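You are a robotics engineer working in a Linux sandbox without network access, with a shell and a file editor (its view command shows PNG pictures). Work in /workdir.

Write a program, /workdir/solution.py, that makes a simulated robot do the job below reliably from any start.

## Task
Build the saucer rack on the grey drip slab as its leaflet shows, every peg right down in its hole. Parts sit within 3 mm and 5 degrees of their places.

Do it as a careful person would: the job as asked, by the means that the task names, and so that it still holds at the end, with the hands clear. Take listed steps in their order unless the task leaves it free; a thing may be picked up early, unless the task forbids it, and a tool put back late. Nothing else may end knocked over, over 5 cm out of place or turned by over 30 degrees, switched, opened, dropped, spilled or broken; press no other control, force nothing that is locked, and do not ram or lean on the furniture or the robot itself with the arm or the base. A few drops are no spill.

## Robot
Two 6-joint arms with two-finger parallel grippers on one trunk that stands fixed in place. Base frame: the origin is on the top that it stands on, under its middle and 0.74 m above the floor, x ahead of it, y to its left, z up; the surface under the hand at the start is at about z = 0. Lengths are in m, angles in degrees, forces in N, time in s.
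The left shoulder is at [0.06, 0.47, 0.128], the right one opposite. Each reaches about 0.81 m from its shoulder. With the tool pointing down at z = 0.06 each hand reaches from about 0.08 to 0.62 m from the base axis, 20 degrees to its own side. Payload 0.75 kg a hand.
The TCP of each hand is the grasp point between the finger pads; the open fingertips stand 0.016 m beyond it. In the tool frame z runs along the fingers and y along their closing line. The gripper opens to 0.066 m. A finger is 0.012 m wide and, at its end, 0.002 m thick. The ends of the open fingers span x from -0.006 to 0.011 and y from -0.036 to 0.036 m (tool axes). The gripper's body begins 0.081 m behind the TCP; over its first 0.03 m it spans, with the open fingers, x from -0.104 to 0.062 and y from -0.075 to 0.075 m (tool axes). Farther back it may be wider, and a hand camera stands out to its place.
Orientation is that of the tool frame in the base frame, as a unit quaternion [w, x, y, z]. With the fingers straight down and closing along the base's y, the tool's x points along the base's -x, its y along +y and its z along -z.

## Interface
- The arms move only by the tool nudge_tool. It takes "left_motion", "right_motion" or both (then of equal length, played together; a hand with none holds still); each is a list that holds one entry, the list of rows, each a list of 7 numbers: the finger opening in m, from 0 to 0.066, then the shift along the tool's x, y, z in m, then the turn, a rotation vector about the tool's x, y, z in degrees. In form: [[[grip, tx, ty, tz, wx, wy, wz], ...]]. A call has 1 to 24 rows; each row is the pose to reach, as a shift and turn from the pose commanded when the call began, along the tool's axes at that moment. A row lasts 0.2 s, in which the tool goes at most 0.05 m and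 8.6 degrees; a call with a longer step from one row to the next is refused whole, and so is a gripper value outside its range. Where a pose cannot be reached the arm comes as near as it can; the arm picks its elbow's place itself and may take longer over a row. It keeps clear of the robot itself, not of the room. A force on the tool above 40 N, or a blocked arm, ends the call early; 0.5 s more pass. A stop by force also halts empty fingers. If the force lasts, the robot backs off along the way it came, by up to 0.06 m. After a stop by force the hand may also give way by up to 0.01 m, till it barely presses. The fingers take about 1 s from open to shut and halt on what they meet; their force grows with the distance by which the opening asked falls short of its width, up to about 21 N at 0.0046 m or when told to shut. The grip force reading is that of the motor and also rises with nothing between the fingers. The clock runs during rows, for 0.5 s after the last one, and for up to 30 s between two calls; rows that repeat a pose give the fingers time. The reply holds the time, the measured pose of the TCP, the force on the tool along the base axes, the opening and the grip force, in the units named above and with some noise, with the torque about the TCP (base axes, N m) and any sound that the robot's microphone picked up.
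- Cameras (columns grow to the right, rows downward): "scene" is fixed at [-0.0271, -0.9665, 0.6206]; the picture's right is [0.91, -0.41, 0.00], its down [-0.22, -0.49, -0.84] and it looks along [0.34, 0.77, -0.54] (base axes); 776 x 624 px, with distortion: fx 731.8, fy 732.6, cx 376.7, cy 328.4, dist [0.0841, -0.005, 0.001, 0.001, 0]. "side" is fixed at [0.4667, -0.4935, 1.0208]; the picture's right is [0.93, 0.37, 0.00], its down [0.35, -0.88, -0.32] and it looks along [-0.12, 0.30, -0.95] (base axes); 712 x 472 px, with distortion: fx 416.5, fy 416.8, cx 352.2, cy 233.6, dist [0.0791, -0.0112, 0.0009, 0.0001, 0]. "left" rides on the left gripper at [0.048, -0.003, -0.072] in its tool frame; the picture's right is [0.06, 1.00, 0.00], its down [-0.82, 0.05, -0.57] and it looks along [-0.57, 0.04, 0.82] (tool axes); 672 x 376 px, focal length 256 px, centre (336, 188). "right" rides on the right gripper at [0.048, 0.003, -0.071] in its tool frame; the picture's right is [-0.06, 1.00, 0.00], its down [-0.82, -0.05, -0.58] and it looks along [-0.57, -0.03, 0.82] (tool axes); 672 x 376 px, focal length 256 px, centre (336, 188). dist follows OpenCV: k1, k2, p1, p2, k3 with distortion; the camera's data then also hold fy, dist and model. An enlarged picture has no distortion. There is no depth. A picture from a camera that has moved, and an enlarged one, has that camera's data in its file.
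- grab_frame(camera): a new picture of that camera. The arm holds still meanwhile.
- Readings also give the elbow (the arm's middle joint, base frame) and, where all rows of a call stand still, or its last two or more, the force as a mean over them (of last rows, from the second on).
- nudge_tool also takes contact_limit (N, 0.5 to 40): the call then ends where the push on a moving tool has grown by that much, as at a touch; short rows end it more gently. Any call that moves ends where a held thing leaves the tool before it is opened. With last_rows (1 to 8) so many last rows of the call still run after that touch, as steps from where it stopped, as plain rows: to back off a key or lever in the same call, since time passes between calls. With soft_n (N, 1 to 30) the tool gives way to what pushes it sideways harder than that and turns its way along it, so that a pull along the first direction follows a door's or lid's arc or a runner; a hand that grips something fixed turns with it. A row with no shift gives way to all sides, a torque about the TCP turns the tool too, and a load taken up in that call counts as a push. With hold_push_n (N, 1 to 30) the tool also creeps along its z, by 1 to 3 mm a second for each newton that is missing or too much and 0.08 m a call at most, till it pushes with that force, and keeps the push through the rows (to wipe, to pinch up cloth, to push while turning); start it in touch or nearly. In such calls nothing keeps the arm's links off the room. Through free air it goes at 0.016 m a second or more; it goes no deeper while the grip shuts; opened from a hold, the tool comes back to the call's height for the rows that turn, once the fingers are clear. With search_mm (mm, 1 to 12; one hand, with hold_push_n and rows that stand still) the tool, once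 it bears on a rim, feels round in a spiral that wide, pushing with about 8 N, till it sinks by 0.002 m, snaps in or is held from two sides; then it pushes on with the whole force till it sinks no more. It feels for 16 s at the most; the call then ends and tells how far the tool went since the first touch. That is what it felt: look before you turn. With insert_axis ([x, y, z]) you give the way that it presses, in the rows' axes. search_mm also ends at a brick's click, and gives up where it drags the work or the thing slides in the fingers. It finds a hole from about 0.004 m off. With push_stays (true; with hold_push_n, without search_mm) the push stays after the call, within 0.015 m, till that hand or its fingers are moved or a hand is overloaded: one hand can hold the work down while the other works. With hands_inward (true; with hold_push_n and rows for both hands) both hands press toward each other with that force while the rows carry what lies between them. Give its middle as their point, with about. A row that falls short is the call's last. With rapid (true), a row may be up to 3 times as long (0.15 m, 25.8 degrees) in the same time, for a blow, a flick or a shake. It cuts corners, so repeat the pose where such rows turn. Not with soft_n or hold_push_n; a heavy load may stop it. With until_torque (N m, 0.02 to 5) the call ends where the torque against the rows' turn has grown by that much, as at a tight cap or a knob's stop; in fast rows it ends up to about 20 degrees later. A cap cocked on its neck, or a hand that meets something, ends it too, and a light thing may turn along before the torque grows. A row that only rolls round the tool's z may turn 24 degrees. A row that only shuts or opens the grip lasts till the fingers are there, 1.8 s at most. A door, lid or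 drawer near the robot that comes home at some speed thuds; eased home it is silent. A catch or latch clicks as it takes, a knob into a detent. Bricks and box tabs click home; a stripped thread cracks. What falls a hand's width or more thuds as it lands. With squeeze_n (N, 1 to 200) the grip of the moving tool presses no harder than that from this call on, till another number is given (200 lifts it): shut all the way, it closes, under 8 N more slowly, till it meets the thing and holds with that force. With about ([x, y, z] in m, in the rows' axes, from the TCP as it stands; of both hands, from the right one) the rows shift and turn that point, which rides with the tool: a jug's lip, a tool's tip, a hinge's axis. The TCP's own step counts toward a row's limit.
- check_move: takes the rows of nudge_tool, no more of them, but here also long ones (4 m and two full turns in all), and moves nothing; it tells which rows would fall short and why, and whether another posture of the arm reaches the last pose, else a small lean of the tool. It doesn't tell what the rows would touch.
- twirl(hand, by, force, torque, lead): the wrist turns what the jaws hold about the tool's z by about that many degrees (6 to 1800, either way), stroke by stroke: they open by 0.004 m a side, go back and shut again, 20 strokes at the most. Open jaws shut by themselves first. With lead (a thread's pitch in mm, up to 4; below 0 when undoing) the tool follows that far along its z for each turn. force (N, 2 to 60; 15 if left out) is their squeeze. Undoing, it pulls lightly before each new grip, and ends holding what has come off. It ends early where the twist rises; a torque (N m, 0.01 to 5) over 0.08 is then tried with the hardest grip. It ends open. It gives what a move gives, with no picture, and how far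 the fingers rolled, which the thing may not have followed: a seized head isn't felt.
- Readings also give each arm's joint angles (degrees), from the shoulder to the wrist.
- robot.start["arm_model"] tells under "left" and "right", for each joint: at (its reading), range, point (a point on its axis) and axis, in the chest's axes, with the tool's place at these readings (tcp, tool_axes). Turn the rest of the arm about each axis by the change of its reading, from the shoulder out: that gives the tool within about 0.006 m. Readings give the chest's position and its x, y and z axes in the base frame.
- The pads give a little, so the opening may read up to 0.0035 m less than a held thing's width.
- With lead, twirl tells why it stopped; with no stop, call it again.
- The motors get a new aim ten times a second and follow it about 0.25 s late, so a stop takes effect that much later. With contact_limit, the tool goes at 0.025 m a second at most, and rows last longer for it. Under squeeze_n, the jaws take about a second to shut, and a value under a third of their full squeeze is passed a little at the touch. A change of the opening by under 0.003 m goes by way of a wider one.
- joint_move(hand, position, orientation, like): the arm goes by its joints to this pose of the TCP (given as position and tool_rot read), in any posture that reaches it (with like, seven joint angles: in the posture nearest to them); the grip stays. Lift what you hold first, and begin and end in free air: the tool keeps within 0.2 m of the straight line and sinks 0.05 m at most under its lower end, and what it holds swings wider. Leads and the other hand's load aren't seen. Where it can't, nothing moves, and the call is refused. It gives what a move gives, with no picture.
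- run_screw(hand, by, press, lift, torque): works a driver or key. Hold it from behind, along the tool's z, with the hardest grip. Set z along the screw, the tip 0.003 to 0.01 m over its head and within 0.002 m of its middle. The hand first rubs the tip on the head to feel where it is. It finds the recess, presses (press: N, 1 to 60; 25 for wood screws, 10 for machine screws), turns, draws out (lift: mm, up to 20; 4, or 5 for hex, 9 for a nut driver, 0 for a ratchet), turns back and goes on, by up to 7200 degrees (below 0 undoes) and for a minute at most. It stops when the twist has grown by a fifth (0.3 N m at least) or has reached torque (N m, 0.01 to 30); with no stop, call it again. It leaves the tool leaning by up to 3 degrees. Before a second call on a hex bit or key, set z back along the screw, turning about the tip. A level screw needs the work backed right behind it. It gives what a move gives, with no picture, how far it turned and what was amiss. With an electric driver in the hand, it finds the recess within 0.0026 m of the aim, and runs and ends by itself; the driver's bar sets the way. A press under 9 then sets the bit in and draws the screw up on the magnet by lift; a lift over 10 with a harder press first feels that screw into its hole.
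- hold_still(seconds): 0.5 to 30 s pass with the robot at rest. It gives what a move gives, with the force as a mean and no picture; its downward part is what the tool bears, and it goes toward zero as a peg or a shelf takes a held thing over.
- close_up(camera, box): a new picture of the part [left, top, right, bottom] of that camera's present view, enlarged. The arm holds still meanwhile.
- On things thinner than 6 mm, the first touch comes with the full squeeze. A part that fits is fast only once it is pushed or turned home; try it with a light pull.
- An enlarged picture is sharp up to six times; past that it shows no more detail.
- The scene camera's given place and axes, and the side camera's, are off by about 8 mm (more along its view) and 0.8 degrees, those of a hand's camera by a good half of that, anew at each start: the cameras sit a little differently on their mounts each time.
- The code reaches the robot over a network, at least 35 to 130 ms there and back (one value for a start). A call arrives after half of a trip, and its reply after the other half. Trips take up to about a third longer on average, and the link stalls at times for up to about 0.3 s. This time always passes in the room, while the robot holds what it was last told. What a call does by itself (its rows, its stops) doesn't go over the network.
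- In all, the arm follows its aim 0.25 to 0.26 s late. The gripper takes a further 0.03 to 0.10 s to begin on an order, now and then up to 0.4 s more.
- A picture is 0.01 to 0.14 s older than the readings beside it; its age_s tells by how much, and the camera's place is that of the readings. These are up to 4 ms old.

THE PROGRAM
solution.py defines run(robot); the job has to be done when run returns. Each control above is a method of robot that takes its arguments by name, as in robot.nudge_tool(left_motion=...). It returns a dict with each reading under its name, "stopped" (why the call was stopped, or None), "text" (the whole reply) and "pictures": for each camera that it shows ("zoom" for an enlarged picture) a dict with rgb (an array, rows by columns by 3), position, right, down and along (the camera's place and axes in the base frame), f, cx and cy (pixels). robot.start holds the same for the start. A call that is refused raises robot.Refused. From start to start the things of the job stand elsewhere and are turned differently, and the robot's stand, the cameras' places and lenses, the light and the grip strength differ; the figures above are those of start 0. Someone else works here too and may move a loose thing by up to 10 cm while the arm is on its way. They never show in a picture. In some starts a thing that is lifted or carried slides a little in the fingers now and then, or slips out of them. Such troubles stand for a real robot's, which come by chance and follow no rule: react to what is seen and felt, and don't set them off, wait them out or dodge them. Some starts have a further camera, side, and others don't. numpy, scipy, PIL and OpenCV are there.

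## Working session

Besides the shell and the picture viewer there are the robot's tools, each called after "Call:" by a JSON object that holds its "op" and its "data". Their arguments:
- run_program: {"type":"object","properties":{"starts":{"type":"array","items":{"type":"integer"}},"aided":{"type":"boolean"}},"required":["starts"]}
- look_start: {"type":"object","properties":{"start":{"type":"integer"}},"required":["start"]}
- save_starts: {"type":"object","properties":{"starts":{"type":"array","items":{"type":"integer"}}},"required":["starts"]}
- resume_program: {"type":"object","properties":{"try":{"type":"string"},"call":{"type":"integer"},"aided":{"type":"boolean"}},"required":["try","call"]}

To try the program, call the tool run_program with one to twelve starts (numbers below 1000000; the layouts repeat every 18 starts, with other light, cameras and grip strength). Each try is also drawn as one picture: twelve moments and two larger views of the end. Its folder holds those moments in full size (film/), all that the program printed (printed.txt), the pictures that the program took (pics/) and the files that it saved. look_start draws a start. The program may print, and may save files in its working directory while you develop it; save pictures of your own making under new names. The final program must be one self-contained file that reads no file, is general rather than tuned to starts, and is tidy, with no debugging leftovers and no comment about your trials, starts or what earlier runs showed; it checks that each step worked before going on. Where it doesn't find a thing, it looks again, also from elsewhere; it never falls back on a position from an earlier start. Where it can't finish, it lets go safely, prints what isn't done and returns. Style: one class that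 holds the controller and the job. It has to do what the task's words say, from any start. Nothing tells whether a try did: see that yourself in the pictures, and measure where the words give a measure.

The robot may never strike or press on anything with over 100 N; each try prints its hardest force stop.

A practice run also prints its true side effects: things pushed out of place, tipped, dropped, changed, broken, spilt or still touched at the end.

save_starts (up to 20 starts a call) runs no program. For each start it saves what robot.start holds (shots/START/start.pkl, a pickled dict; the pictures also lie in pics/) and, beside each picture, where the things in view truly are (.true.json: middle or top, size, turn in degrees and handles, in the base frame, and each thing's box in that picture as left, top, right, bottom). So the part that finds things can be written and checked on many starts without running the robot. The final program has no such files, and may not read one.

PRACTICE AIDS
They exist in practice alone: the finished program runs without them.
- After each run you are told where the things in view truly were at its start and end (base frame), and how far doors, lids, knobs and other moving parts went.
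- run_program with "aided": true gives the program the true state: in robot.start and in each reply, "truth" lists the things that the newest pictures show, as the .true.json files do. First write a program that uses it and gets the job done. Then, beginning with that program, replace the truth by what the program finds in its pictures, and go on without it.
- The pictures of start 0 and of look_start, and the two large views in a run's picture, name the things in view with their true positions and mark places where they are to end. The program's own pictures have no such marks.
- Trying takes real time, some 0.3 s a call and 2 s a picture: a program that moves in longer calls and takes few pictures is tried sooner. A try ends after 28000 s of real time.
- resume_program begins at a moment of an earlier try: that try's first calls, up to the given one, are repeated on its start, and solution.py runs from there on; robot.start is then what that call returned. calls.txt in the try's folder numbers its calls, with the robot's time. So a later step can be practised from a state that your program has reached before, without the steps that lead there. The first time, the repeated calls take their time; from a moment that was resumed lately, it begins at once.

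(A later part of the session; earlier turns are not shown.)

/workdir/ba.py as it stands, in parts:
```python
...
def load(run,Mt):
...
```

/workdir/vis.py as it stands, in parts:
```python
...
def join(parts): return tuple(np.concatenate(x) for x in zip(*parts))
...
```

```bash
cd /workdir && ls && cat build.py && cat src/a_base.py
```

```text
ba.py
ba2.py
build.py
cams.pkl
cams2.pkl
core.py
exp_base.py
fing.pkl
fing.py
kfit.py
kfit2.py
kin.py
leaf.py
ov.py
ov2.py
pics
runs
shots
solution.py
src
start0
stiff.py
vis.py
import glob,sys
src=[open(f).read().rstrip('\n') for f in sorted(glob.glob('/workdir/src/*.py'))]
out=''
for s in src: out+=s+('\n\n' if False else '\n') if not out else ('\n' if s.startswith('    ') else '\n\n')+s+'\n'
open('/workdir/core.py','w').write(out)
for f in sys.argv[1:]: out+='\n\n'+open('/workdir/'+f).read()
open('/workdir/solution.py','w').write(out)
print(len(out.split('\n')),'lines')
"""Builds the saucer rack: rails, short pegs, tall pegs, handle bars, teaspoon holder.

The hand camera's pictures are matched with edge models of the parts. One Kalman filter holds the
poses of all parts and the calibration of the arms, so every move is planned in the true frame.
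Poses are 4 x 4 matrices, lengths are in metres and angles in radians.
"""
from types import SimpleNamespace as Record

import cv2
import numpy as np
from scipy.spatial import ConvexHull
from scipy.spatial.transform import Rotation

MM = 0.001
DEG = np.pi / 180
UP = np.array([0.0, 0.0, 1.0])

# Kinds of edge: outlines of wood, of the slab and of the peg holder, rims of holes, fingers.
WOOD, SLATE, TEAL, HOLE, DARK = range(5)

# The rack, in the slab's frame (x towards the ring). A part's origin is the middle of its underside.
SLAB_TOP = 12 * MM
PIN_TOP = 26 * MM
RAIL_X, RAIL_Y = -36 * MM, 40 * MM
PIN_X = 103 * MM
RAIL_TOP = 18 * MM
RING_X, RING_TOP = 116 * MM, 18 * MM
SHORT_HOLES = (-40 * MM, 0.0, 40 * MM)
TALL_HOLES = (-80 * MM, 80 * MM)
SHOULDER, TALL_TOP = 100 * MM, 112 * MM
HOLDER_TOP, HOLDER_FLOOR = 22 * MM, 6 * MM
HOLDER_HOLES = [(44 * MM * i, 22 * MM * j) for i in range(-2, 3) for j in (-1, 1)]

# boxes: (low corner, high corner); rods: (x, y, foot, top, radius, chamfer below, chamfer above);
# holes: (x, z, radius); all in mm.
SHAPES = {
    "slab": Record(edge=SLATE, boxes=[((-157.75, -61.65, 2.3), (157.75, 61.65, 10.05))], holes=[],
                   rods=[(x, y, 12, 26, 4, 0, 1.1) for x in (-139, 67) for y in (-40, 40)]),
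    "holder": Record(edge=TEAL, boxes=[((-106, -39.9, 0), (106, 39.9, 21.8))], rods=[], holes=[]),
    "rail": Record(edge=WOOD, boxes=[((-114, -11.05, 0), (114, 11.05, 17.85))], rods=[],
                   holes=[(x, 17.85, 5.45) for x in (-80, -40, 0, 40, 80)]
                   + [(x, 17.85, 4.65) for x in (-103, 103)]),
    "bar": Record(edge=WOOD, boxes=[((-53.75, -8.65, 0.2), (53.75, 8.65, 11.8))], rods=[],
                  holes=[(x, 12, 4) for x in (-40, 40)]),
    "short peg": Record(edge=WOOD, boxes=[], holes=[], rods=[(0, 0, 0, 70, 5, 1.4, 1.4)]),
    "tall peg": Record(edge=WOOD, boxes=[], holes=[],
                       rods=[(0, 0, 0, 100, 5, 1.4, 0.5), (0, 0, 100, 112, 3, 0, 1.2)]),
    "cup": Record(edge=WOOD, boxes=[], holes=[], rods=[(0, 0, 0, 80, 27, 0.5, 1.0)]),
}

# The hand in the tool frame, in mm. For a finger, y counts outwards from its gripping face.
OPEN = 0.066
FINGER_EDGES = [((7.15, 2.83, 16), (12.0, 11.8, -6.5), (1, 1, 0)),
                ((7.15, -0.08, 16), (-2.4, -0.11, 16), (0, -1, 1)),
                ((-2.4, -0.11, 16), (-15.8, 3.63, -20.8), (-1, -1, 0))]
FINGER_HULLS = [
    [(7.2, 0, 16), (7.2, 2.9, 16), (-2.4, 0, 16), (-2.4, 2.9, 16), (16, 4, -25), (16, 19.2, -25),
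     (-19.2, 4.5, -30), (-19.2, 21, -30)],
    [(16, 4, -25), (16, 22, -25), (22, 5, -33), (22, 24, -33), (27, 6, -42), (27, 26, -42),
     (25, 7, -55), (25, 26, -55), (-19.2, 4.5, -30), (-19.2, 22, -30), (-32, 7, -60), (-32, 26, -60)]]
HAND_BOXES = [((-34, -58, -82), (22, 58, -58)), ((-36, -76, -130), (22, 76, -76)),
              ((-108, -26, -165), (-30, 26, -80)), ((20, -13, -94), (66, 16, -62)),
              ((-38, -38, -235), (38, 38, -130))]


# ---------------------------------------------------------------- poses

def turn(vector):
    """The rotation matrix of a rotation vector."""
    return cv2.Rodrigues(np.asarray(vector, float))[0]


def pose(position=(0, 0, 0), rotation=None):
    result = np.eye(4)
    result[:3, 3] = position
    if rotation is not None:
        result[:3, :3] = rotation
    return result


def flat(x, y, z=0.0, yaw=0.0):
    """An upright pose."""
    return pose((x, y, z), turn(yaw * UP))


def inverse(frame):
    return pose(-frame[:3, :3].T @ frame[:3, 3], frame[:3, :3].T)


def apply(frame, points):
    return np.asarray(points) @ frame[:3, :3].T + frame[:3, 3]


def shifted(frame, shift):
    return pose(frame[:3, 3] + shift, frame[:3, :3])


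def from_step(step):
    """The pose given by a shift and a rotation vector."""
    return pose(step[:3], turn(step[3:]))


def to_step(frame):
    return np.r_[frame[:3, 3], Rotation.from_matrix(frame[:3, :3]).as_rotvec()]


def between(start, end, share):
    return start @ from_step(share * to_step(inverse(start) @ end))


def apart(first, second):
    """The distance and the angle between two poses."""
    step = to_step(inverse(first) @ second)
    return np.linalg.norm(step[:3]), np.linalg.norm(step[3:])


def heading(frame):
    return np.arctan2(frame[1, 0], frame[0, 0])


def lean_of(frame):
    return np.arccos(np.clip(frame[2, 2], -1, 1))


def pointing_down(yaw, pitch=0.0, roll=0.0):
    """A tool orientation. The camera looks towards yaw; a positive pitch swings the fingers that way."""
    return turn(yaw * UP) @ np.diag([-1.0, 1.0, -1.0]) @ turn([0, -pitch, 0]) @ turn([roll, 0, 0])


def spread(shift, angle):
    """Six standard deviations from shifts in mm and angles in degrees (each one value or three)."""
    return np.r_[np.broadcast_to(shift, 3) * MM, np.broadcast_to(angle, 3) * DEG]


# ---------------------------------------------------------------- kinematics

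def forward(arm, joints):
    """The tool's pose relative to the shoulder, and the direction and a point of each joint axis."""
    links = (0 * UP, arm.upper, 0 * UP, arm.fore * UP, 0 * UP, arm.hand * UP)
    rotation, point, axes, points = np.eye(3), np.zeros(3), [], []
    for angle, axis, link in zip(joints, np.eye(3)[[2, 1, 1, 2, 1, 2]], links):
        axes.append(rotation @ axis)
        points.append(point)
        rotation = rotation @ turn(angle * axis)
        point = point + rotation @ link
    return pose(point, rotation), np.array(axes), np.array(points)


def backward(arm, tool):
    """The elbow-up joint angles for a tool pose relative to the shoulder, or None if too far."""
    wrist = tool[:3, 3] - arm.hand * tool[:3, 2]
    upper, span = np.linalg.norm(arm.upper), np.linalg.norm(wrist)
    cosine = (span ** 2 - upper ** 2 - arm.fore ** 2) / (2 * upper * arm.fore)
    if abs(cosine) > 1:
        return None
    bend, crank = np.arccos(cosine), np.arctan2(arm.upper[0], arm.upper[2])
    waist = np.arctan2(wrist[1], wrist[0])
    shoulder = (np.arctan2(np.hypot(wrist[0], wrist[1]), wrist[2]) - crank
                - np.arctan2(arm.fore * np.sin(bend), upper + arm.fore * cosine))
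    rest = (turn(waist * UP) @ turn([0, shoulder + bend + crank, 0])).T @ tool[:3, :3]
    return np.array([waist, shoulder, bend + crank, np.arctan2(rest[1, 2], rest[0, 2]),
                     np.arccos(np.clip(rest[2, 2], -1, 1)), np.arctan2(rest[2, 1], -rest[2, 0])])


# ---------------------------------------------------------------- shapes

def box_outline(eye, low, high, kind, step):
    """Samples (points, tangents, outward directions, kinds) on the outline of a box seen from eye."""
    corners, pieces = np.array([low, high]), []
    for along in range(3):
        b, c = (along + 1) % 3, (along + 2) % 3
        count = max(2, int((high[along] - low[along]) / step))
        for i, j in ((0, 0), (0, 1), (1, 0), (1, 1)):
            out = np.zeros(3)
            out[b], out[c] = 2 * i - 1, 2 * j - 1
            if ((eye[b] - corners[i, b]) * out[b] > 0) == ((eye[c] - corners[j, c]) * out[c] > 0):
                continue
            points = np.zeros((count, 3))
            points[:, along] = np.linspace(low[along] + 3 * MM, high[along] - 3 * MM, count)
            points[:, b], points[:, c] = corners[i, b], corners[j, c]
            pieces.append((points, np.tile(np.eye(3)[along], (count, 1)), np.tile(out, (count, 1)),
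                           np.full(count, kind)))
    return pieces


def circle(centre, radius, count, kind):
    angles = (np.arange(count) + 0.5) * 2 * np.pi / count
    out = np.c_[np.cos(angles), np.sin(angles), np.zeros(count)]
    return centre + radius * out, np.cross(UP, out), out, np.full(count, kind)


def rod_outline(eye, rod, step):
    """Samples on the outline of an upright wooden rod with chamfered ends."""
    x, y, foot, top, radius, below, above = rod
    towards, pieces = eye[:2] - (x, y), []
    distance = np.linalg.norm(towards)
    if distance > 1.05 * radius:
        count = max(2, int((top - foot) / step))
        heights = foot + below + (np.arange(count) + 0.5) / count * (top - foot - below - above)
        for side in (-1, 1):
            angle = np.arctan2(towards[1], towards[0]) + side * np.arccos(radius / distance)
            out = np.array([np.cos(angle), np.sin(angle), 0.0])
            pieces.append((np.array([x, y, 0]) + radius * out + heights[:, None] * UP,
                           np.tile(UP, (count, 1)), np.tile(out, (count, 1)), np.full(count, WOOD)))
    count = max(16, int(4 * np.pi * radius / step))
    for height, chamfer, way in ((foot, below, -1), (top, above, 1)):
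        rims = [(radius, height - way * chamfer, (1, 0), (1, way)),
                (radius - chamfer, height, (1, way), (0, way))]
        for size, z, face_a, face_b in rims:
            points, tangents, out, kinds = circle(np.array([x, y, z]), size, count, WOOD)
            sight = np.c_[((eye - points) * out).sum(1), (eye - points)[:, 2]]
            keep = (sight @ face_a > 0) != (sight @ face_b > 0)
            out = out * (face_a[0] + face_b[0]) + (face_a[1] + face_b[1]) * UP
            pieces.append((points[keep], tangents[keep], out[keep], kinds[keep]))
    return pieces


def outline(kind, eye, step):
    """All edge samples of a part seen from eye, in the part's frame."""
    shape, pieces = SHAPES[kind], []
    for low, high in shape.boxes:
        pieces += box_outline(eye, np.array(low) * MM, np.array(high) * MM, shape.edge, 1.5 * step)
    for rod in shape.rods:
        pieces += rod_outline(eye, np.array(rod) * MM, step)
    for x, z, radius in shape.holes:
        if eye[2] > z * MM + 0.3 * np.hypot(eye[0] - x * MM, eye[1]):
            count = int(np.clip(8 * radius * MM / step, 8, 24))
            pieces.append(circle(np.array([x, 0, z]) * MM, radius * MM, count, HOLE))
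    return [np.concatenate(column) for column in zip(*pieces)]


def entry(kind, eye, rays, shrink, wood_only=False):
    """For each ray eye + t * ray, the t at which it enters the part, or infinity."""
    shape, first = SHAPES[kind], np.full(len(rays), np.inf)
    rays = np.where(np.abs(rays) < 1e-9, 1e-9, rays)
    for low, high in shape.boxes if shape.edge == WOOD or not wood_only else []:
        a, b = (np.array(low) * MM + shrink - eye) / rays, (np.array(high) * MM - shrink - eye) / rays
        near, far = np.minimum(a, b).max(1), np.maximum(a, b).min(1)
        first = np.where((near < far) & (far > 0), np.minimum(first, near), first)
    for rod in shape.rods:
        x, y, foot, top, radius, below, above = np.array(rod) * MM
        offset = eye[:2] - (x, y)
        a, b = (rays[:, :2] ** 2).sum(1), rays[:, :2] @ offset
        square = b * b - a * (offset @ offset - (radius - shrink) ** 2)
        root = np.sqrt(np.maximum(square, 0))
        low = (foot + (max(shrink, below) if below else 0) - eye[2]) / rays[:, 2]
        high = (top - max(shrink, above) - eye[2]) / rays[:, 2]
        near = np.maximum((-b - root) / a, np.minimum(low, high))
        far = np.minimum((-b + root) / a, np.maximum(low, high))
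        first = np.where((square > 0) & (near < far) & (far > 0), np.minimum(first, near), first)
    return first


def finger_points(points, gap, side):
    return (np.array(points) * MM + [0, gap / 2, 0]) * [1, side, 1]


# ---------------------------------------------------------------- pictures

def table_white(rgb):
    """The colour of the white table top, taken from the bright quarter of a picture."""
    pixels = rgb.reshape(-1, 3)[::5].astype(float)
    brightness = pixels.sum(1)
    return np.median(pixels[brightness >= np.percentile(brightness, 75)], 0)


def camera_pose(picture):
    axes = np.array([picture["right"], picture["down"], picture["along"]]).T
    return pose(picture["position"], Rotation.from_matrix(axes).as_matrix())


def make_view(picture, white):
    """A picture as three channels: warmth (red less blue), greenness and brightness."""
    rgb = cv2.GaussianBlur(picture["rgb"].astype(np.float32), (0, 0), 0.7) / np.float32(white)
    channels = np.dstack([rgb[..., 0] - rgb[..., 2], rgb[..., 1] - rgb[..., 0], rgb.mean(2)])
    return Record(channels=channels, focal=picture["f"], size=np.array(rgb.shape[1::-1]),
                  centre=np.array([picture["cx"], picture["cy"]]) - 0.5)


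def project(view, points):
    return view.centre + view.focal * points[..., :2] / np.maximum(points[..., 2:], MM)


def inside(view, pixels, border):
    return ((pixels > border) & (pixels < view.size - 1 - border)).all(-1)


def sample(image, pixels):
    pixels = pixels.astype(np.float32)
    return cv2.remap(image, pixels[..., 0], pixels[..., 1], cv2.INTER_LINEAR,
                     borderMode=cv2.BORDER_REPLICATE)


def edge_normals(view, points, tangents, outward):
    """The pixels of edge samples given in the camera frame, and their outward normals."""
    pixels = project(view, points)
    normals = (project(view, points + 1e-4 * tangents) - pixels)[:, ::-1] * [1, -1]
    normals /= np.linalg.norm(normals, axis=1, keepdims=True) + 1e-12
    way = (normals * (project(view, points + 1e-4 * outward) - pixels)).sum(1)
    return pixels, normals * np.where(way < 0, -1, 1)[:, None]


def pixel_slopes(view, points, normals):
    """How far a sample moves along its normal for each metre that it moves in the camera frame."""
    depth = points[:, 2:]
    return view.focal / depth * np.c_[normals, -(normals * points[:, :2]).sum(1) / depth[:, 0]]


def find_edges(view, pixels, normals, kinds, reach):
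    """Along each normal: the offset of the best edge of its kind, and its strength from 0 to 1."""
    half = int(np.ceil(np.max(reach))) + 4
    steps = np.arange(-half, half + 1.0)
    kinds, reach = kinds[:, None], np.reshape(reach, (-1, 1))
    aside = normals[:, ::-1] * [1, -1] * np.select([kinds == SLATE, kinds == HOLE], [3.0, 0.4], 1.0)
    lines = pixels[:, None] + steps[:, None] * normals[:, None]
    warm, green, light = np.moveaxis(
        sum(sample(view.channels, lines + k * aside[:, None]) for k in (-1, 0, 1)) / 3, 2, 0)
    cases = [kinds == WOOD, kinds == SLATE, kinds == TEAL]
    signal = np.select(cases, [warm / 0.1, -warm / 0.06, green / 0.07], -light / 0.12)
    fall = signal[:, 2:-4] - signal[:, 4:-2]
    fall = np.where(kinds == SLATE, (fall + signal[:, 1:-5] - signal[:, 5:-1]) / 2, fall)
    hue_in, hue_out = (warm / light)[:, :-6], (warm / light)[:, 6:]
    light_in, green_in = light[:, :-6], green[:, :-6]
    likely = np.select(
        cases + [kinds == HOLE],
        [(hue_in > 0.15) & (hue_out < 0.6 * hue_in),
         (hue_in < -0.06) & (hue_out > -0.07) & (hue_out < 0.12) & (light_in > 0.33) & (green_in < 0.06),
         (green_in > 0.12 * light_in) & (hue_out < 0.15), hue_out > 0.2],
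        (light_in < 0.5) & (hue_in < 0.1))
    steps = steps[3:-3]
    peak = np.zeros(fall.shape, bool)
    peak[:, 1:-1] = (fall[:, 1:-1] >= fall[:, :-2]) & (fall[:, 1:-1] > fall[:, 2:])
    score = np.where(peak & likely & (fall > 0.25) & (np.abs(steps) <= reach + 0.5),
                     np.minimum(fall, 1.5 + 0.1 * fall) * np.exp(-0.5 * (steps / reach) ** 2), 0)
    rows, best = np.arange(len(pixels)), np.clip(score.argmax(1), 1, len(steps) - 2)
    a, b, c = fall[rows, best - 1], fall[rows, best], fall[rows, best + 1]
    offsets = steps[best] + np.clip(0.5 * (a - c) / np.minimum(a - 2 * b + c, -1e-6), -0.5, 0.5)
    return offsets, np.where(score[rows, best] > 0, np.minimum(b, 1.0), 0.0)


def finger_mask(view, mount, gap):
    """The pixels that the fingers cover, with a margin."""
    mask = np.zeros(view.size[::-1], np.uint8)
    for side in (-1, 1):
        for hull in FINGER_HULLS:
            pixels = project(view, apply(inverse(mount), finger_points(hull, gap, side)))
            cv2.fillConvexPoly(mask, cv2.convexHull(np.clip(pixels, -9e3, 9e3).astype(np.int32)), 1)
    width = 2 * int(3 + view.focal / 130) + 1
    return cv2.dilate(mask, np.ones((width, width), np.uint8)) > 0


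def fit_mount(view, given, gap):
    """The camera's true pose on the hand, from the fingers' outlines, and the share of them found."""
    pieces = []
    for side in (-1, 1):
        for (start, end, out), count in zip(FINGER_EDGES, (24, 8, 24)):
            start, end = finger_points([start, end], gap, side)
            margin = 2 * MM / np.linalg.norm(end - start)
            pieces.append((np.linspace(start, end, 101)[np.linspace(100 * margin, 100 - 100 * margin,
                                                                    count).astype(int)],
                           np.tile(end - start, (count, 1)), np.tile(out, (count, 1)) * [1, side, 1]))
    points, tangents, outward = (np.concatenate(column) for column in zip(*pieces))

    def seen_from(mount):
        local = apply(inverse(mount), points)
        return (local, *edge_normals(view, local, tangents @ mount[:3, :3], outward @ mount[:3, :3]))

    local, _, normals = seen_from(given)
    shifts = np.mgrid[-12:13:1.5, -12:13:1.5, -15:16:3].reshape(3, -1).T * MM
    pixels = project(view, local - (shifts @ given[:3, :3])[:, None])
    light = np.clip(view.channels[..., 2], 0.3, 0.55)
    contrast = sum(sample(light, pixels + d * normals) - sample(light, pixels - d * normals) for d in (3, 6))
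    step = np.r_[shifts[contrast.sum(1).argmax()] @ given[:3, :3], 0, 0, 0]
    for reach in (10, 7, 4, 3, 2, 2):
        local, pixels, normals = seen_from(given @ from_step(step))
        offsets, strength = find_edges(view, pixels, normals, np.full(len(pixels), DARK), reach)
        slopes = pixel_slopes(view, local, normals)
        jacobian = -np.c_[slopes, np.cross(local, slopes)]
        weighted = jacobian.T * strength / (1 + (3 * offsets / reach) ** 2) / 0.3 ** 2
        prior = np.diag(spread(5, 0.35) ** -2.0)
        step += np.linalg.solve(weighted @ jacobian + prior, weighted @ offsets - prior @ step)
    return given @ from_step(step), np.mean((strength > 0) & (np.abs(offsets) < 1))
```

View /workdir/start0/pics/000_scene.png

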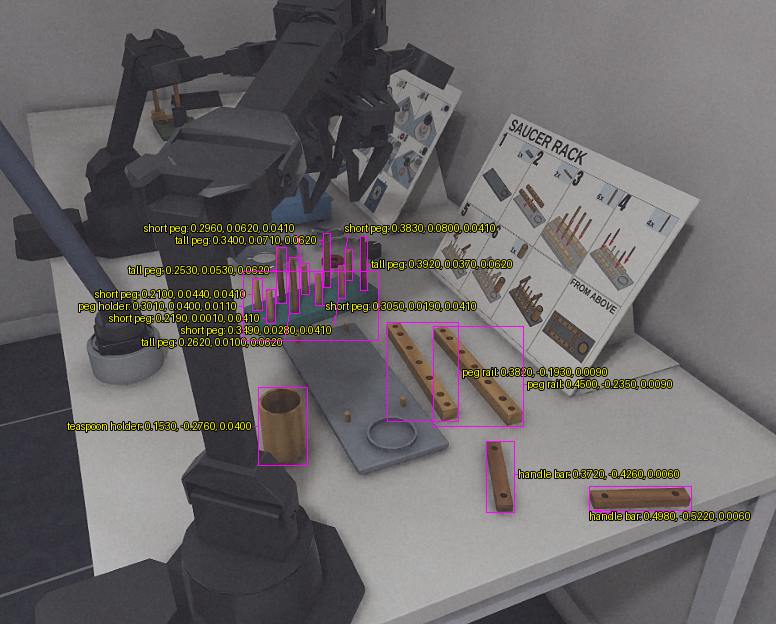

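```bash
cd /workdir && cat exp_base.py && cat kin.py && python3 - <<'E'
import pickle,json
s=pickle.load(open('shots/0/start.pkl','rb'))
print(s.keys())
print(json.dumps(s['arm_model'])[:2500])
print({k:(v if k!='rgb' else v.shape) for k,v in s['pictures']['right'].items()})
print(s['pictures'].keys())
print(open('shots/0/pics/'+[f for f in __import__('os').listdir('shots/0/pics') if 'scene.true' in f][0]).read()[:3000])
E
```

```text
import numpy as np, pickle, time
from scipy.spatial.transform import Rotation as Ro
np.set_printoptions(precision=4, suppress=True, linewidth=200)
def q2R(q): return Ro.from_quat([q[1],q[2],q[3],q[0]]).as_matrix()
def down(yaw, pitch=0, roll=0):
    return Ro.from_euler('z',yaw,degrees=True).as_matrix() @ np.diag([-1.,1,-1]) @ Ro.from_euler('yx',[pitch,roll],degrees=True).as_matrix()
LOG=[]
class A:
    def __init__(s,robot,h):
        s.r=robot; s.h=h; st=robot.start
        s.p=np.array(st[h+'_position']); s.R=q2R(st[h+'_tool_rot']); s.g=0.066
    def go(s,p,R=None,g=None,step=0.03,hold=1,show=True,**kw):
        if R is None: R=s.R
        if g is not None: s.g=g
        d=s.R.T@(np.array(p)-s.p); w=Ro.from_matrix(s.R.T@R).as_rotvec(degrees=True)
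        n=int(max(1,np.ceil(np.linalg.norm(d)/step),np.ceil(np.linalg.norm(w)/8)))
        rows=[[s.g,*(d*k/n),*(w*k/n)] for k in range(1,n+1)]
        rows+= [rows[-1]]*hold
        t=time.time()
        r=s.r.nudge_tool(**{s.h+'_motion':[[[float(x) for x in row] for row in rows]]},**kw)
        s.p=np.array(p,float); s.R=R
        s.rep(r,show,time.time()-t)
        return r
    def rep(s,r,show=True,dt=0):
        h=s.h
        pm=np.array(r[h+'_position']); Rm=q2R(r[h+'_tool_rot'])
        LOG.append(dict(h=h,cp=s.p.copy(),cR=s.R.copy(),r={k:v for k,v in r.items() if k!='pictures'}))
        if show: print(h[0],r['time_s'],'cmd',s.p,'err mm',(pm-s.p)*1000,'rot',Ro.from_matrix(Rm@s.R.T).as_rotvec(degrees=True).round(2),'F',r[h+'_wrist_force'],r['stopped'],list(r.get('pictures',{})),round(dt,2))
    def pic(s,box=None,cam=None):
        t=time.time()
        r=s.r.grab_frame(camera=cam or s.h) if box is None else s.r.close_up(camera=cam or s.h,box=[int(b) for b in box])
        LOG.append(dict(h=s.h,cp=s.p.copy(),cR=s.R.copy(),r=r,pic=True))
        return r
import numpy as np
from scipy.spatial.transform import Rotation as Ro
np.set_printoptions(precision=4,suppress=True,linewidth=200)
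def q2R(q): return Ro.from_quat([q[1],q[2],q[3],q[0]]).as_matrix()
def rot(w):
    a=np.linalg.norm(w)
    if a<1e-12: return np.eye(3)
    k=w/a; K=np.array([[0,-k[2],k[1]],[k[2],0,-k[0]],[-k[1],k[0],0]])
    return np.eye(3)+np.sin(a)*K+(1-np.cos(a))*K@K
def logR(R): return Ro.from_matrix(R).as_rotvec()
J=[0,1,3,4,5,6]
class Kin:
    def __init__(s,m):
        s.at=np.radians(m['at'])[J]; s.pt=np.array(m['point'])[J]+[0,0,0.128]; s.ax=np.array(m['axis'])[J]
        s.ax/=np.linalg.norm(s.ax,axis=1)[:,None]
        s.p0=np.array(m['tcp'])+[0,0,0.128]; U,_,V=np.linalg.svd(np.array(m['tool_axes']).T); s.R0=U@V
    def fk(s,q,full=False):
        R=np.eye(3); t=np.zeros(3); A=[];P=[]
        for i in range(6):
            A.append(R@s.ax[i]); P.append(R@s.pt[i]+t)
            Ri=rot(s.ax[i]*(q[i]-s.at[i])); t=t+R@(s.pt[i]-Ri@s.pt[i]); R=R@Ri
        if full: return R@s.p0+t,R@s.R0,np.array(A),np.array(P)
        return R@s.p0+t,R@s.R0
    def ik(s,p,R,q):
        q=q.copy()
        for _ in range(30):
            pp,RR,A,P=s.fk(q,True)
            e=np.r_[p-pp,logR(R@RR.T)]
            if np.abs(e).max()<1e-8: break
            Jm=np.vstack([np.cross(A,pp-P).T,A.T])
            q+=np.clip(np.linalg.solve(Jm,e),-.3,.3)
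        return q
dict_keys(['stopped', 'text', 'time_s', 'left_position', 'left_tool_rot', 'left_wrist_force', 'left_ft_torque', 'left_finger_gap', 'left_finger_force', 'left_joint angles', 'left_elbow', 'right_position', 'right_tool_rot', 'right_wrist_force', 'right_ft_torque', 'right_finger_gap', 'right_finger_force', 'right_joint angles', 'right_elbow', 'chest position', 'chest axes', 'pictures', 'arm_model'])
{"left": {"at": [63.38, 34.41, 0.0, 42.96, 0.04, 104.02, 62.85], "range": [[-175.0, 175.0], [-104.0, 70.0], [0.0, 0.0], [2.0, 178.0], [-175.0, 175.0], [-105.0, 126.0], [-175.0, 175.0]], "point": [[0.06, 0.47, -0.048], [0.06, 0.47, 0.0], [0.06, 0.47, 0.0], [0.158, 0.2745, 0.2139], [0.2454, 0.1001, 0.2576], [0.2891, 0.0128, 0.2795], [0.2879, 0.0151, 0.1748]], "axis": [[0.0, 0.0, -1.0], [0.894, 0.4481, 0.0], [0.0, 0.0, 0.0], [0.894, 0.4481, 0.0], [-0.4372, 0.8724, -0.2187], [0.8941, 0.4479, -0.0006], [0.0114, -0.0214, 0.9997]], "slides": [false, false, false, false, false, false, false], "tcp": [0.2869, 0.0171, 0.0798], "tool_axes": [[-0.9999, 0.0085, 0.0108], [0.0088, 0.9997, 0.0213], [-0.0107, 0.0214, -0.9997]]}, "right": {"at": [48.92, -3.03, 0.0, 74.78, -0.07, 109.39, 48.66], "range": [[-175.0, 175.0], [-104.0, 70.0], [0.0, 0.0], [2.0, 178.0], [-175.0, 175.0], [-105.0, 126.0], [-175.0, 175.0]], "point": [[0.06, -0.47, -0.048], [0.06, -0.47, 0.0], [0.06, -0.47, 0.0], [0.0887, -0.4371, 0.3028], [0.2135, -0.294, 0.3654], [0.2759, -0.2224, 0.3967], [0.2746, -0.224, 0.292]], "axis": [[0.0, 0.0, 1.0], [-0.7537, 0.6572, 0.0], [0.0, 0.0, 0.0], [-0.7537, 0.6572, 0.0], [0.6241, 0.7158, 0.3131], [-0.7535, 0.6575, -0.0011], [-0.0123, -0.0158, -0.9998]], "slides": [false, false, false, false, false, false, false], "tcp": [0.2735, -0.2255, 0.197], "tool_axes": [[-0.9999, -0.0032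, 0.0115], [-0.0033, 0.9999, -0.0158], [-0.0115, -0.0158, -0.9998]]}}
{'position': array([ 0.2267, -0.2218,  0.3969]), 'right': array([ 0.0573,  0.9982, -0.0155]), 'down': array([ 0.8236, -0.0385,  0.5658]), 'along': array([ 0.5643, -0.0452, -0.8244]), 'f': 256.5, 'cx': 336.0, 'cy': 188.0, 'age_s': 0.044, 'rgb': (376, 672, 3)}
dict_keys(['scene', 'right', 'left', 'side'])
{"time_s": 0.0, "things": [{"name": "peg rail", "centre": [0.382, -0.193, 0.009], "size": [0.228, 0.022, 0.018], "yaw": 85.0, "tilt": 0, "foot_top_z": [0.0, 0.018], "box": [387, 322, 458, 421]}, {"name": "peg rail", "centre": [0.45, -0.235, 0.009], "size": [0.228, 0.022, 0.018], "yaw": 88.0, "tilt": 0, "foot_top_z": [0.0, 0.018], "box": [433, 326, 523, 426]}, {"name": "tall peg", "centre": [0.34, 0.071, 0.062], "size": [0.01, 0.01, 0.112], "yaw": 102.0, "tilt": 0, "foot_top_z": [0.006, 0.118], "box": [323, 233, 330, 287]}, {"name": "tall peg", "centre": [0.392, 0.037, 0.062], "size": [0.01, 0.01, 0.112], "yaw": 102.0, "tilt": 0, "foot_top_z": [0.006, 0.118], "box": [360, 236, 367, 290]}, {"name": "short peg", "centre": [0.21, 0.044, 0.041], "size": [0.01, 0.01, 0.07], "yaw": 102.0, "tilt": 0, "foot_top_z": [0.006, 0.076], "box": [252, 278, 262, 310]}, {"name": "short peg", "centre": [0.305, 0.019, 0.041], "size": [0.01, 0.01, 0.07], "yaw": 102.0, "tilt": 0, "foot_top_z": [0.006, 0.076], "box": [315, 273, 322, 305]}, {"name": "short peg", "centre": [0.219, 0.001, 0.041], "size": [0.01, 0.01, 0.07], "yaw": 102.0, "tilt": 0, "foot_top_z": [0.006, 0.076], "box": [266, 289, 275, 323]}, {"name": "short peg", "centre": [0.296, 0.062, 0.041], "size": [0.01, 0.01, 0.07], "yaw": 102.0, "tilt": 0, "foot_top_z": [0.006, 0.076], "box": [301, 263, 309, 294]}, {"name": "short peg", "centre": [0.349, 0.028, 0.041], "size":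 [0.01, 0.01, 0.07], "yaw": 102.0, "tilt": 0, "foot_top_z": [0.006, 0.076], "box": [338, 265, 345, 298]}, {"name": "short peg", "centre": [0.383, 0.08, 0.041], "size": [0.01, 0.01, 0.07], "yaw": 102.0, "tilt": 0, "foot_top_z": [0.006, 0.076], "box": [345, 249, 352, 280]}, {"name": "tall peg", "centre": [0.253, 0.053, 0.062], "size": [0.01, 0.01, 0.112], "yaw": 102.0, "tilt": 0, "foot_top_z": [0.006, 0.118], "box": [276, 247, 286, 303]}, {"name": "tall peg", "centre": [0.262, 0.01, 0.062], "size": [0.01, 0.01, 0.112], "yaw": 102.0, "tilt": 0, "foot_top_z": [0.006, 0.118], "box": [289, 257, 299, 313]}, {"name": "handle bar", "centre": [0.372, -0.426, 0.006], "size": [0.108, 0.018, 0.012], "yaw": 66.0, "tilt": 0, "foot_top_z": [0.0, 0.012], "box": [486, 441, 514, 512]}, {"name": "handle bar", "centre": [0.498, -0.522, 0.006], "size": [0.108, 0.018, 0.012], "yaw": -20.0, "tilt": 0, "foot_top_z": [0.0, 0.012], "box": [589, 486, 691, 510]}, {"name": "teaspoon holder", "centre": [0.153, -0.276, 0.04], "size": [0.054, 0.054, 0.08], "yaw": -16.0, "tilt": 0, "foot_top_z": [0.0, 0.08], "box": [258, 387, 307, 465]}, {"name": "peg holder", "centre": [0.301, 0.04, 0.011], "size": [0.08, 0.212, 0.022], "yaw": -78.0, "tilt": 0, "foot_top_z": [0.0, 0.022], "box": [243, 271, 378, 340]}]}
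```

```bash
cd /workdir && ls runs/004 runs/004/pics | head -60 && ls pics && python3 - <<'E'
import json,glob
for i in range(18):
    d={}
    for f in glob.glob(f'shots/{i}/pics/*.true.json'):
        j=json.load(open(f))
        th=j if isinstance(j,list) else j.get('things',j)
        for t in th:
            k=(t['name'],tuple(round(x,3) for x in t.get('middle',t.get('top',[0,0,0]))))
            d[k]=t
    print(i, ' '.join(f"{k[0][:8]}({k[1][0]:.2f},{k[1][1]:.2f},{t.get('turn',0):.0f})" for k,t in sorted(d.items()) if 'peg'!=k[0][-3:]))
E
```

```text
ov0.png
ov1.png
ov2.png
ov_right.png
ov_side.png
t.png
t2.png
0 handle b(0.00,0.00,0) peg hold(0.00,0.00,0) peg rail(0.00,0.00,0) teaspoon(0.00,0.00,0)
1 handle b(0.00,0.00,0) peg hold(0.00,0.00,0) peg rail(0.00,0.00,0) teaspoon(0.00,0.00,0)
2 handle b(0.00,0.00,0) peg hold(0.00,0.00,0) peg rail(0.00,0.00,0) teaspoon(0.00,0.00,0)
3 handle b(0.00,0.00,0) peg hold(0.00,0.00,0) peg rail(0.00,0.00,0) teaspoon(0.00,0.00,0)
4 handle b(0.00,0.00,0) peg hold(0.00,0.00,0) peg rail(0.00,0.00,0) teaspoon(0.00,0.00,0)
5 gas ring(0.00,0.00,0) handle b(0.00,0.00,0) peg rail(0.00,0.00,0) teaspoon(0.00,0.00,0)
6 handle b(0.00,0.00,0) peg hold(0.00,0.00,0) peg rail(0.00,0.00,0) teaspoon(0.00,0.00,0)
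7 gas ring(0.00,0.00,0) handle b(0.00,0.00,0) peg rail(0.00,0.00,0) teaspoon(0.00,0.00,0)
8 handle b(0.00,0.00,0) peg hold(0.00,0.00,0) peg rail(0.00,0.00,0) teaspoon(0.00,0.00,0)
9 handle b(0.00,0.00,0) peg hold(0.00,0.00,0) peg rail(0.00,0.00,0) teaspoon(0.00,0.00,0)
10 handle b(0.00,0.00,0) peg hold(0.00,0.00,0) peg rail(0.00,0.00,0) teaspoon(0.00,0.00,0)
11 handle b(0.00,0.00,0) peg hold(0.00,0.00,0) peg rail(0.00,0.00,0) teaspoon(0.00,0.00,0)
12 handle b(0.00,0.00,0) peg hold(0.00,0.00,0) peg rail(0.00,0.00,0) teaspoon(0.00,0.00,0)
13 burner c(0.00,0.00,0) handle b(0.00,0.00,0) peg rail(0.00,0.00,0) teaspoon(0.00,0.00,0)
14 handle b(0.00,0.00,0) peg hold(0.00,0.00,0) peg rail(0.00,0.00,0) teaspoon(0.00,0.00,0)
15 drip sla(0.00,0.00,0) handle b(0.00,0.00,0) peg rail(0.00,0.00,0) teaspoon(0.00,0.00,0)
16 handle b(0.00,0.00,0) peg hold(0.00,0.00,0) peg rail(0.00,0.00,0) teaspoon(0.00,0.00,0)
17 handle b(0.00,0.00,0) peg hold(0.00,0.00,0) peg rail(0.00,0.00,0) teaspoon(0.00,0.00,0)ls: cannot access 'runs/004': No such file or directory
ls: cannot access 'runs/004/pics': No such file or directory
```

```bash
cd /workdir && ls -R runs | head -60; ls shots/1 shots/1/pics; python3 - <<'E'
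import json,glob
for i in range(18):
    d={}
    for f in glob.glob(f'shots/{i}/pics/*.true.json'):
        j=json.load(open(f))
        for t in j['things']:
            k=(t['name'],tuple(round(x,3) for x in t['centre']))
            d[k]=t
    print(i, sum(k[0][-3:]=='peg' for k in d), ' '.join(f"{k[0].split()[-1][:4] if k[0]!='teaspoon holder' else 'cup'}({k[1][0]:.2f},{k[1][1]:.2f},{t.get('yaw',0):.0f})" for k,t in sorted(d.items()) if 'peg'!=k[0][-3:]))
E
```

```text
runs:
002_start0
003_start0
004_start0

runs/002_start0:
calls.txt
film
film.png
pics
printed.txt
solution.py

runs/002_start0/film:
00_0s.png
01_0s.png
02_0s.png
03_0s.png
04_0s.png
05_0s.png
06_0s.png
07_0s.png
08_0s.png
09_0s.png
10_0s.png
11_0s.png

runs/002_start0/pics:
000_left.json
000_left.png
000_right.json
000_right.png
000_scene.json
000_scene.png
000_side.json
000_side.png
001_zoom.json
001_zoom.png
002_zoom.json
002_zoom.png
003_zoom.json
003_zoom.png
004_zoom.json
004_zoom.png
005_zoom.json
005_zoom.png
006_zoom.json
006_zoom.png
007_zoom.json
007_zoom.png
008_zoom.json
008_zoom.png

runs/003_start0:
calls.txt
film
film.png
log.pkl
pics
printed.txt
shots/1:
pics
start.pkl

shots/1/pics:
000_left.json
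000_left.png
000_left.true.json
000_right.json
000_right.png
000_right.true.json
000_scene.json
000_scene.png
000_scene.true.json
000_side.json
000_side.png
000_side.true.json
0 10 bar(0.37,-0.43,66) bar(0.50,-0.52,-20) hold(0.30,0.04,-78) rail(0.38,-0.19,85) rail(0.45,-0.23,88) cup(0.15,-0.28,-16)
1 10 bar(0.25,-0.44,154) bar(0.48,-0.51,166) hold(0.32,0.07,-97) rail(0.43,-0.14,95) rail(0.48,-0.07,-90) cup(0.11,-0.27,-4)
2 10 bar(0.30,-0.56,-156) bar(0.40,-0.45,-104) hold(0.29,0.02,-87) rail(0.40,-0.24,84) rail(0.47,-0.27,87) cup(0.24,-0.47,-143)
3 10 bar(0.40,-0.45,-145) bar(0.44,-0.38,-176) hold(0.27,0.06,-73) rail(0.38,-0.16,-93) rail(0.47,-0.09,84) cup(0.23,-0.49,54)
4 10 bar(0.31,-0.43,-108) bar(0.41,-0.34,-132) hold(0.33,0.07,-91) rail(0.18,-0.32,96) rail(0.42,-0.16,58) cup(0.15,-0.11,130)
5 10 ring(0.35,0.41,-90) bar(0.38,-0.39,-87) bar(0.47,-0.55,-5) rail(0.12,-0.27,57) rail(0.44,-0.12,-111) cup(0.28,-0.53,77)
6 10 bar(0.22,-0.46,73) bar(0.34,-0.50,-12) hold(0.24,0.06,-87) rail(0.38,-0.18,91) rail(0.42,-0.20,90) cup(0.34,-0.43,174)
7 10 ring(0.35,0.46,-90) bar(0.41,-0.44,163) bar(0.59,-0.37,-97) rail(0.11,-0.21,-97) rail(0.44,-0.06,116) cup(0.21,-0.45,-38)
8 10 bar(0.23,-0.46,-176) bar(0.33,-0.40,170) hold(0.31,0.05,-106) rail(0.40,-0.19,91) rail(0.46,-0.30,-95) cup(0.46,-0.48,154)
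9 10 bar(0.20,-0.46,-132) bar(0.42,-0.49,165) hold(0.32,0.03,-95) rail(0.38,-0.20,94) rail(0.47,-0.20,95) cup(0.44,-0.41,-68)
10 10 bar(0.41,-0.48,-158) bar(0.43,-0.39,-175) hold(0.34,0.06,-69) rail(0.16,-0.12,-96) rail(0.44,-0.23,96) cup(0.24,-0.46,87)
11 10 bar(0.42,-0.44,-37) bar(0.49,-0.25,89) hold(0.31,0.08,-105) rail(0.40,-0.14,85) rail(0.46,-0.20,90) cup(0.30,-0.45,43)
12 10 bar(0.23,-0.42,130) bar(0.58,-0.43,37) hold(0.30,0.06,-73) rail(0.40,-0.24,87) rail(0.46,-0.20,90) cup(0.36,-0.44,-159)
13 10 crow(0.46,0.62,-20) bar(0.36,-0.47,155) bar(0.46,-0.46,-113) rail(0.11,-0.16,-51) rail(0.41,-0.25,80) cup(0.12,-0.32,143)
14 10 bar(0.39,-0.41,-169) bar(0.52,-0.48,145) hold(0.27,0.06,-117) rail(0.39,-0.24,-97) rail(0.46,-0.18,-86) cup(0.27,-0.49,39)
15 10 slab(0.28,-0.20,-90) bar(0.41,-0.39,-142) bar(0.49,-0.47,-167) rail(0.42,-0.15,-84) rail(0.50,0.12,-179) cup(0.24,-0.42,-168)
16 10 bar(0.14,-0.29,74) bar(0.39,-0.56,13) hold(0.35,0.01,-95) rail(0.41,-0.38,-95) rail(0.47,-0.23,94) cup(0.27,-0.50,156)
17 10 bar(0.26,-0.51,13) bar(0.43,-0.44,-24) hold(0.21,-0.06,-77) rail(0.39,-0.26,-96) rail(0.47,-0.27,-104) cup(0.55,-0.58,171)
```

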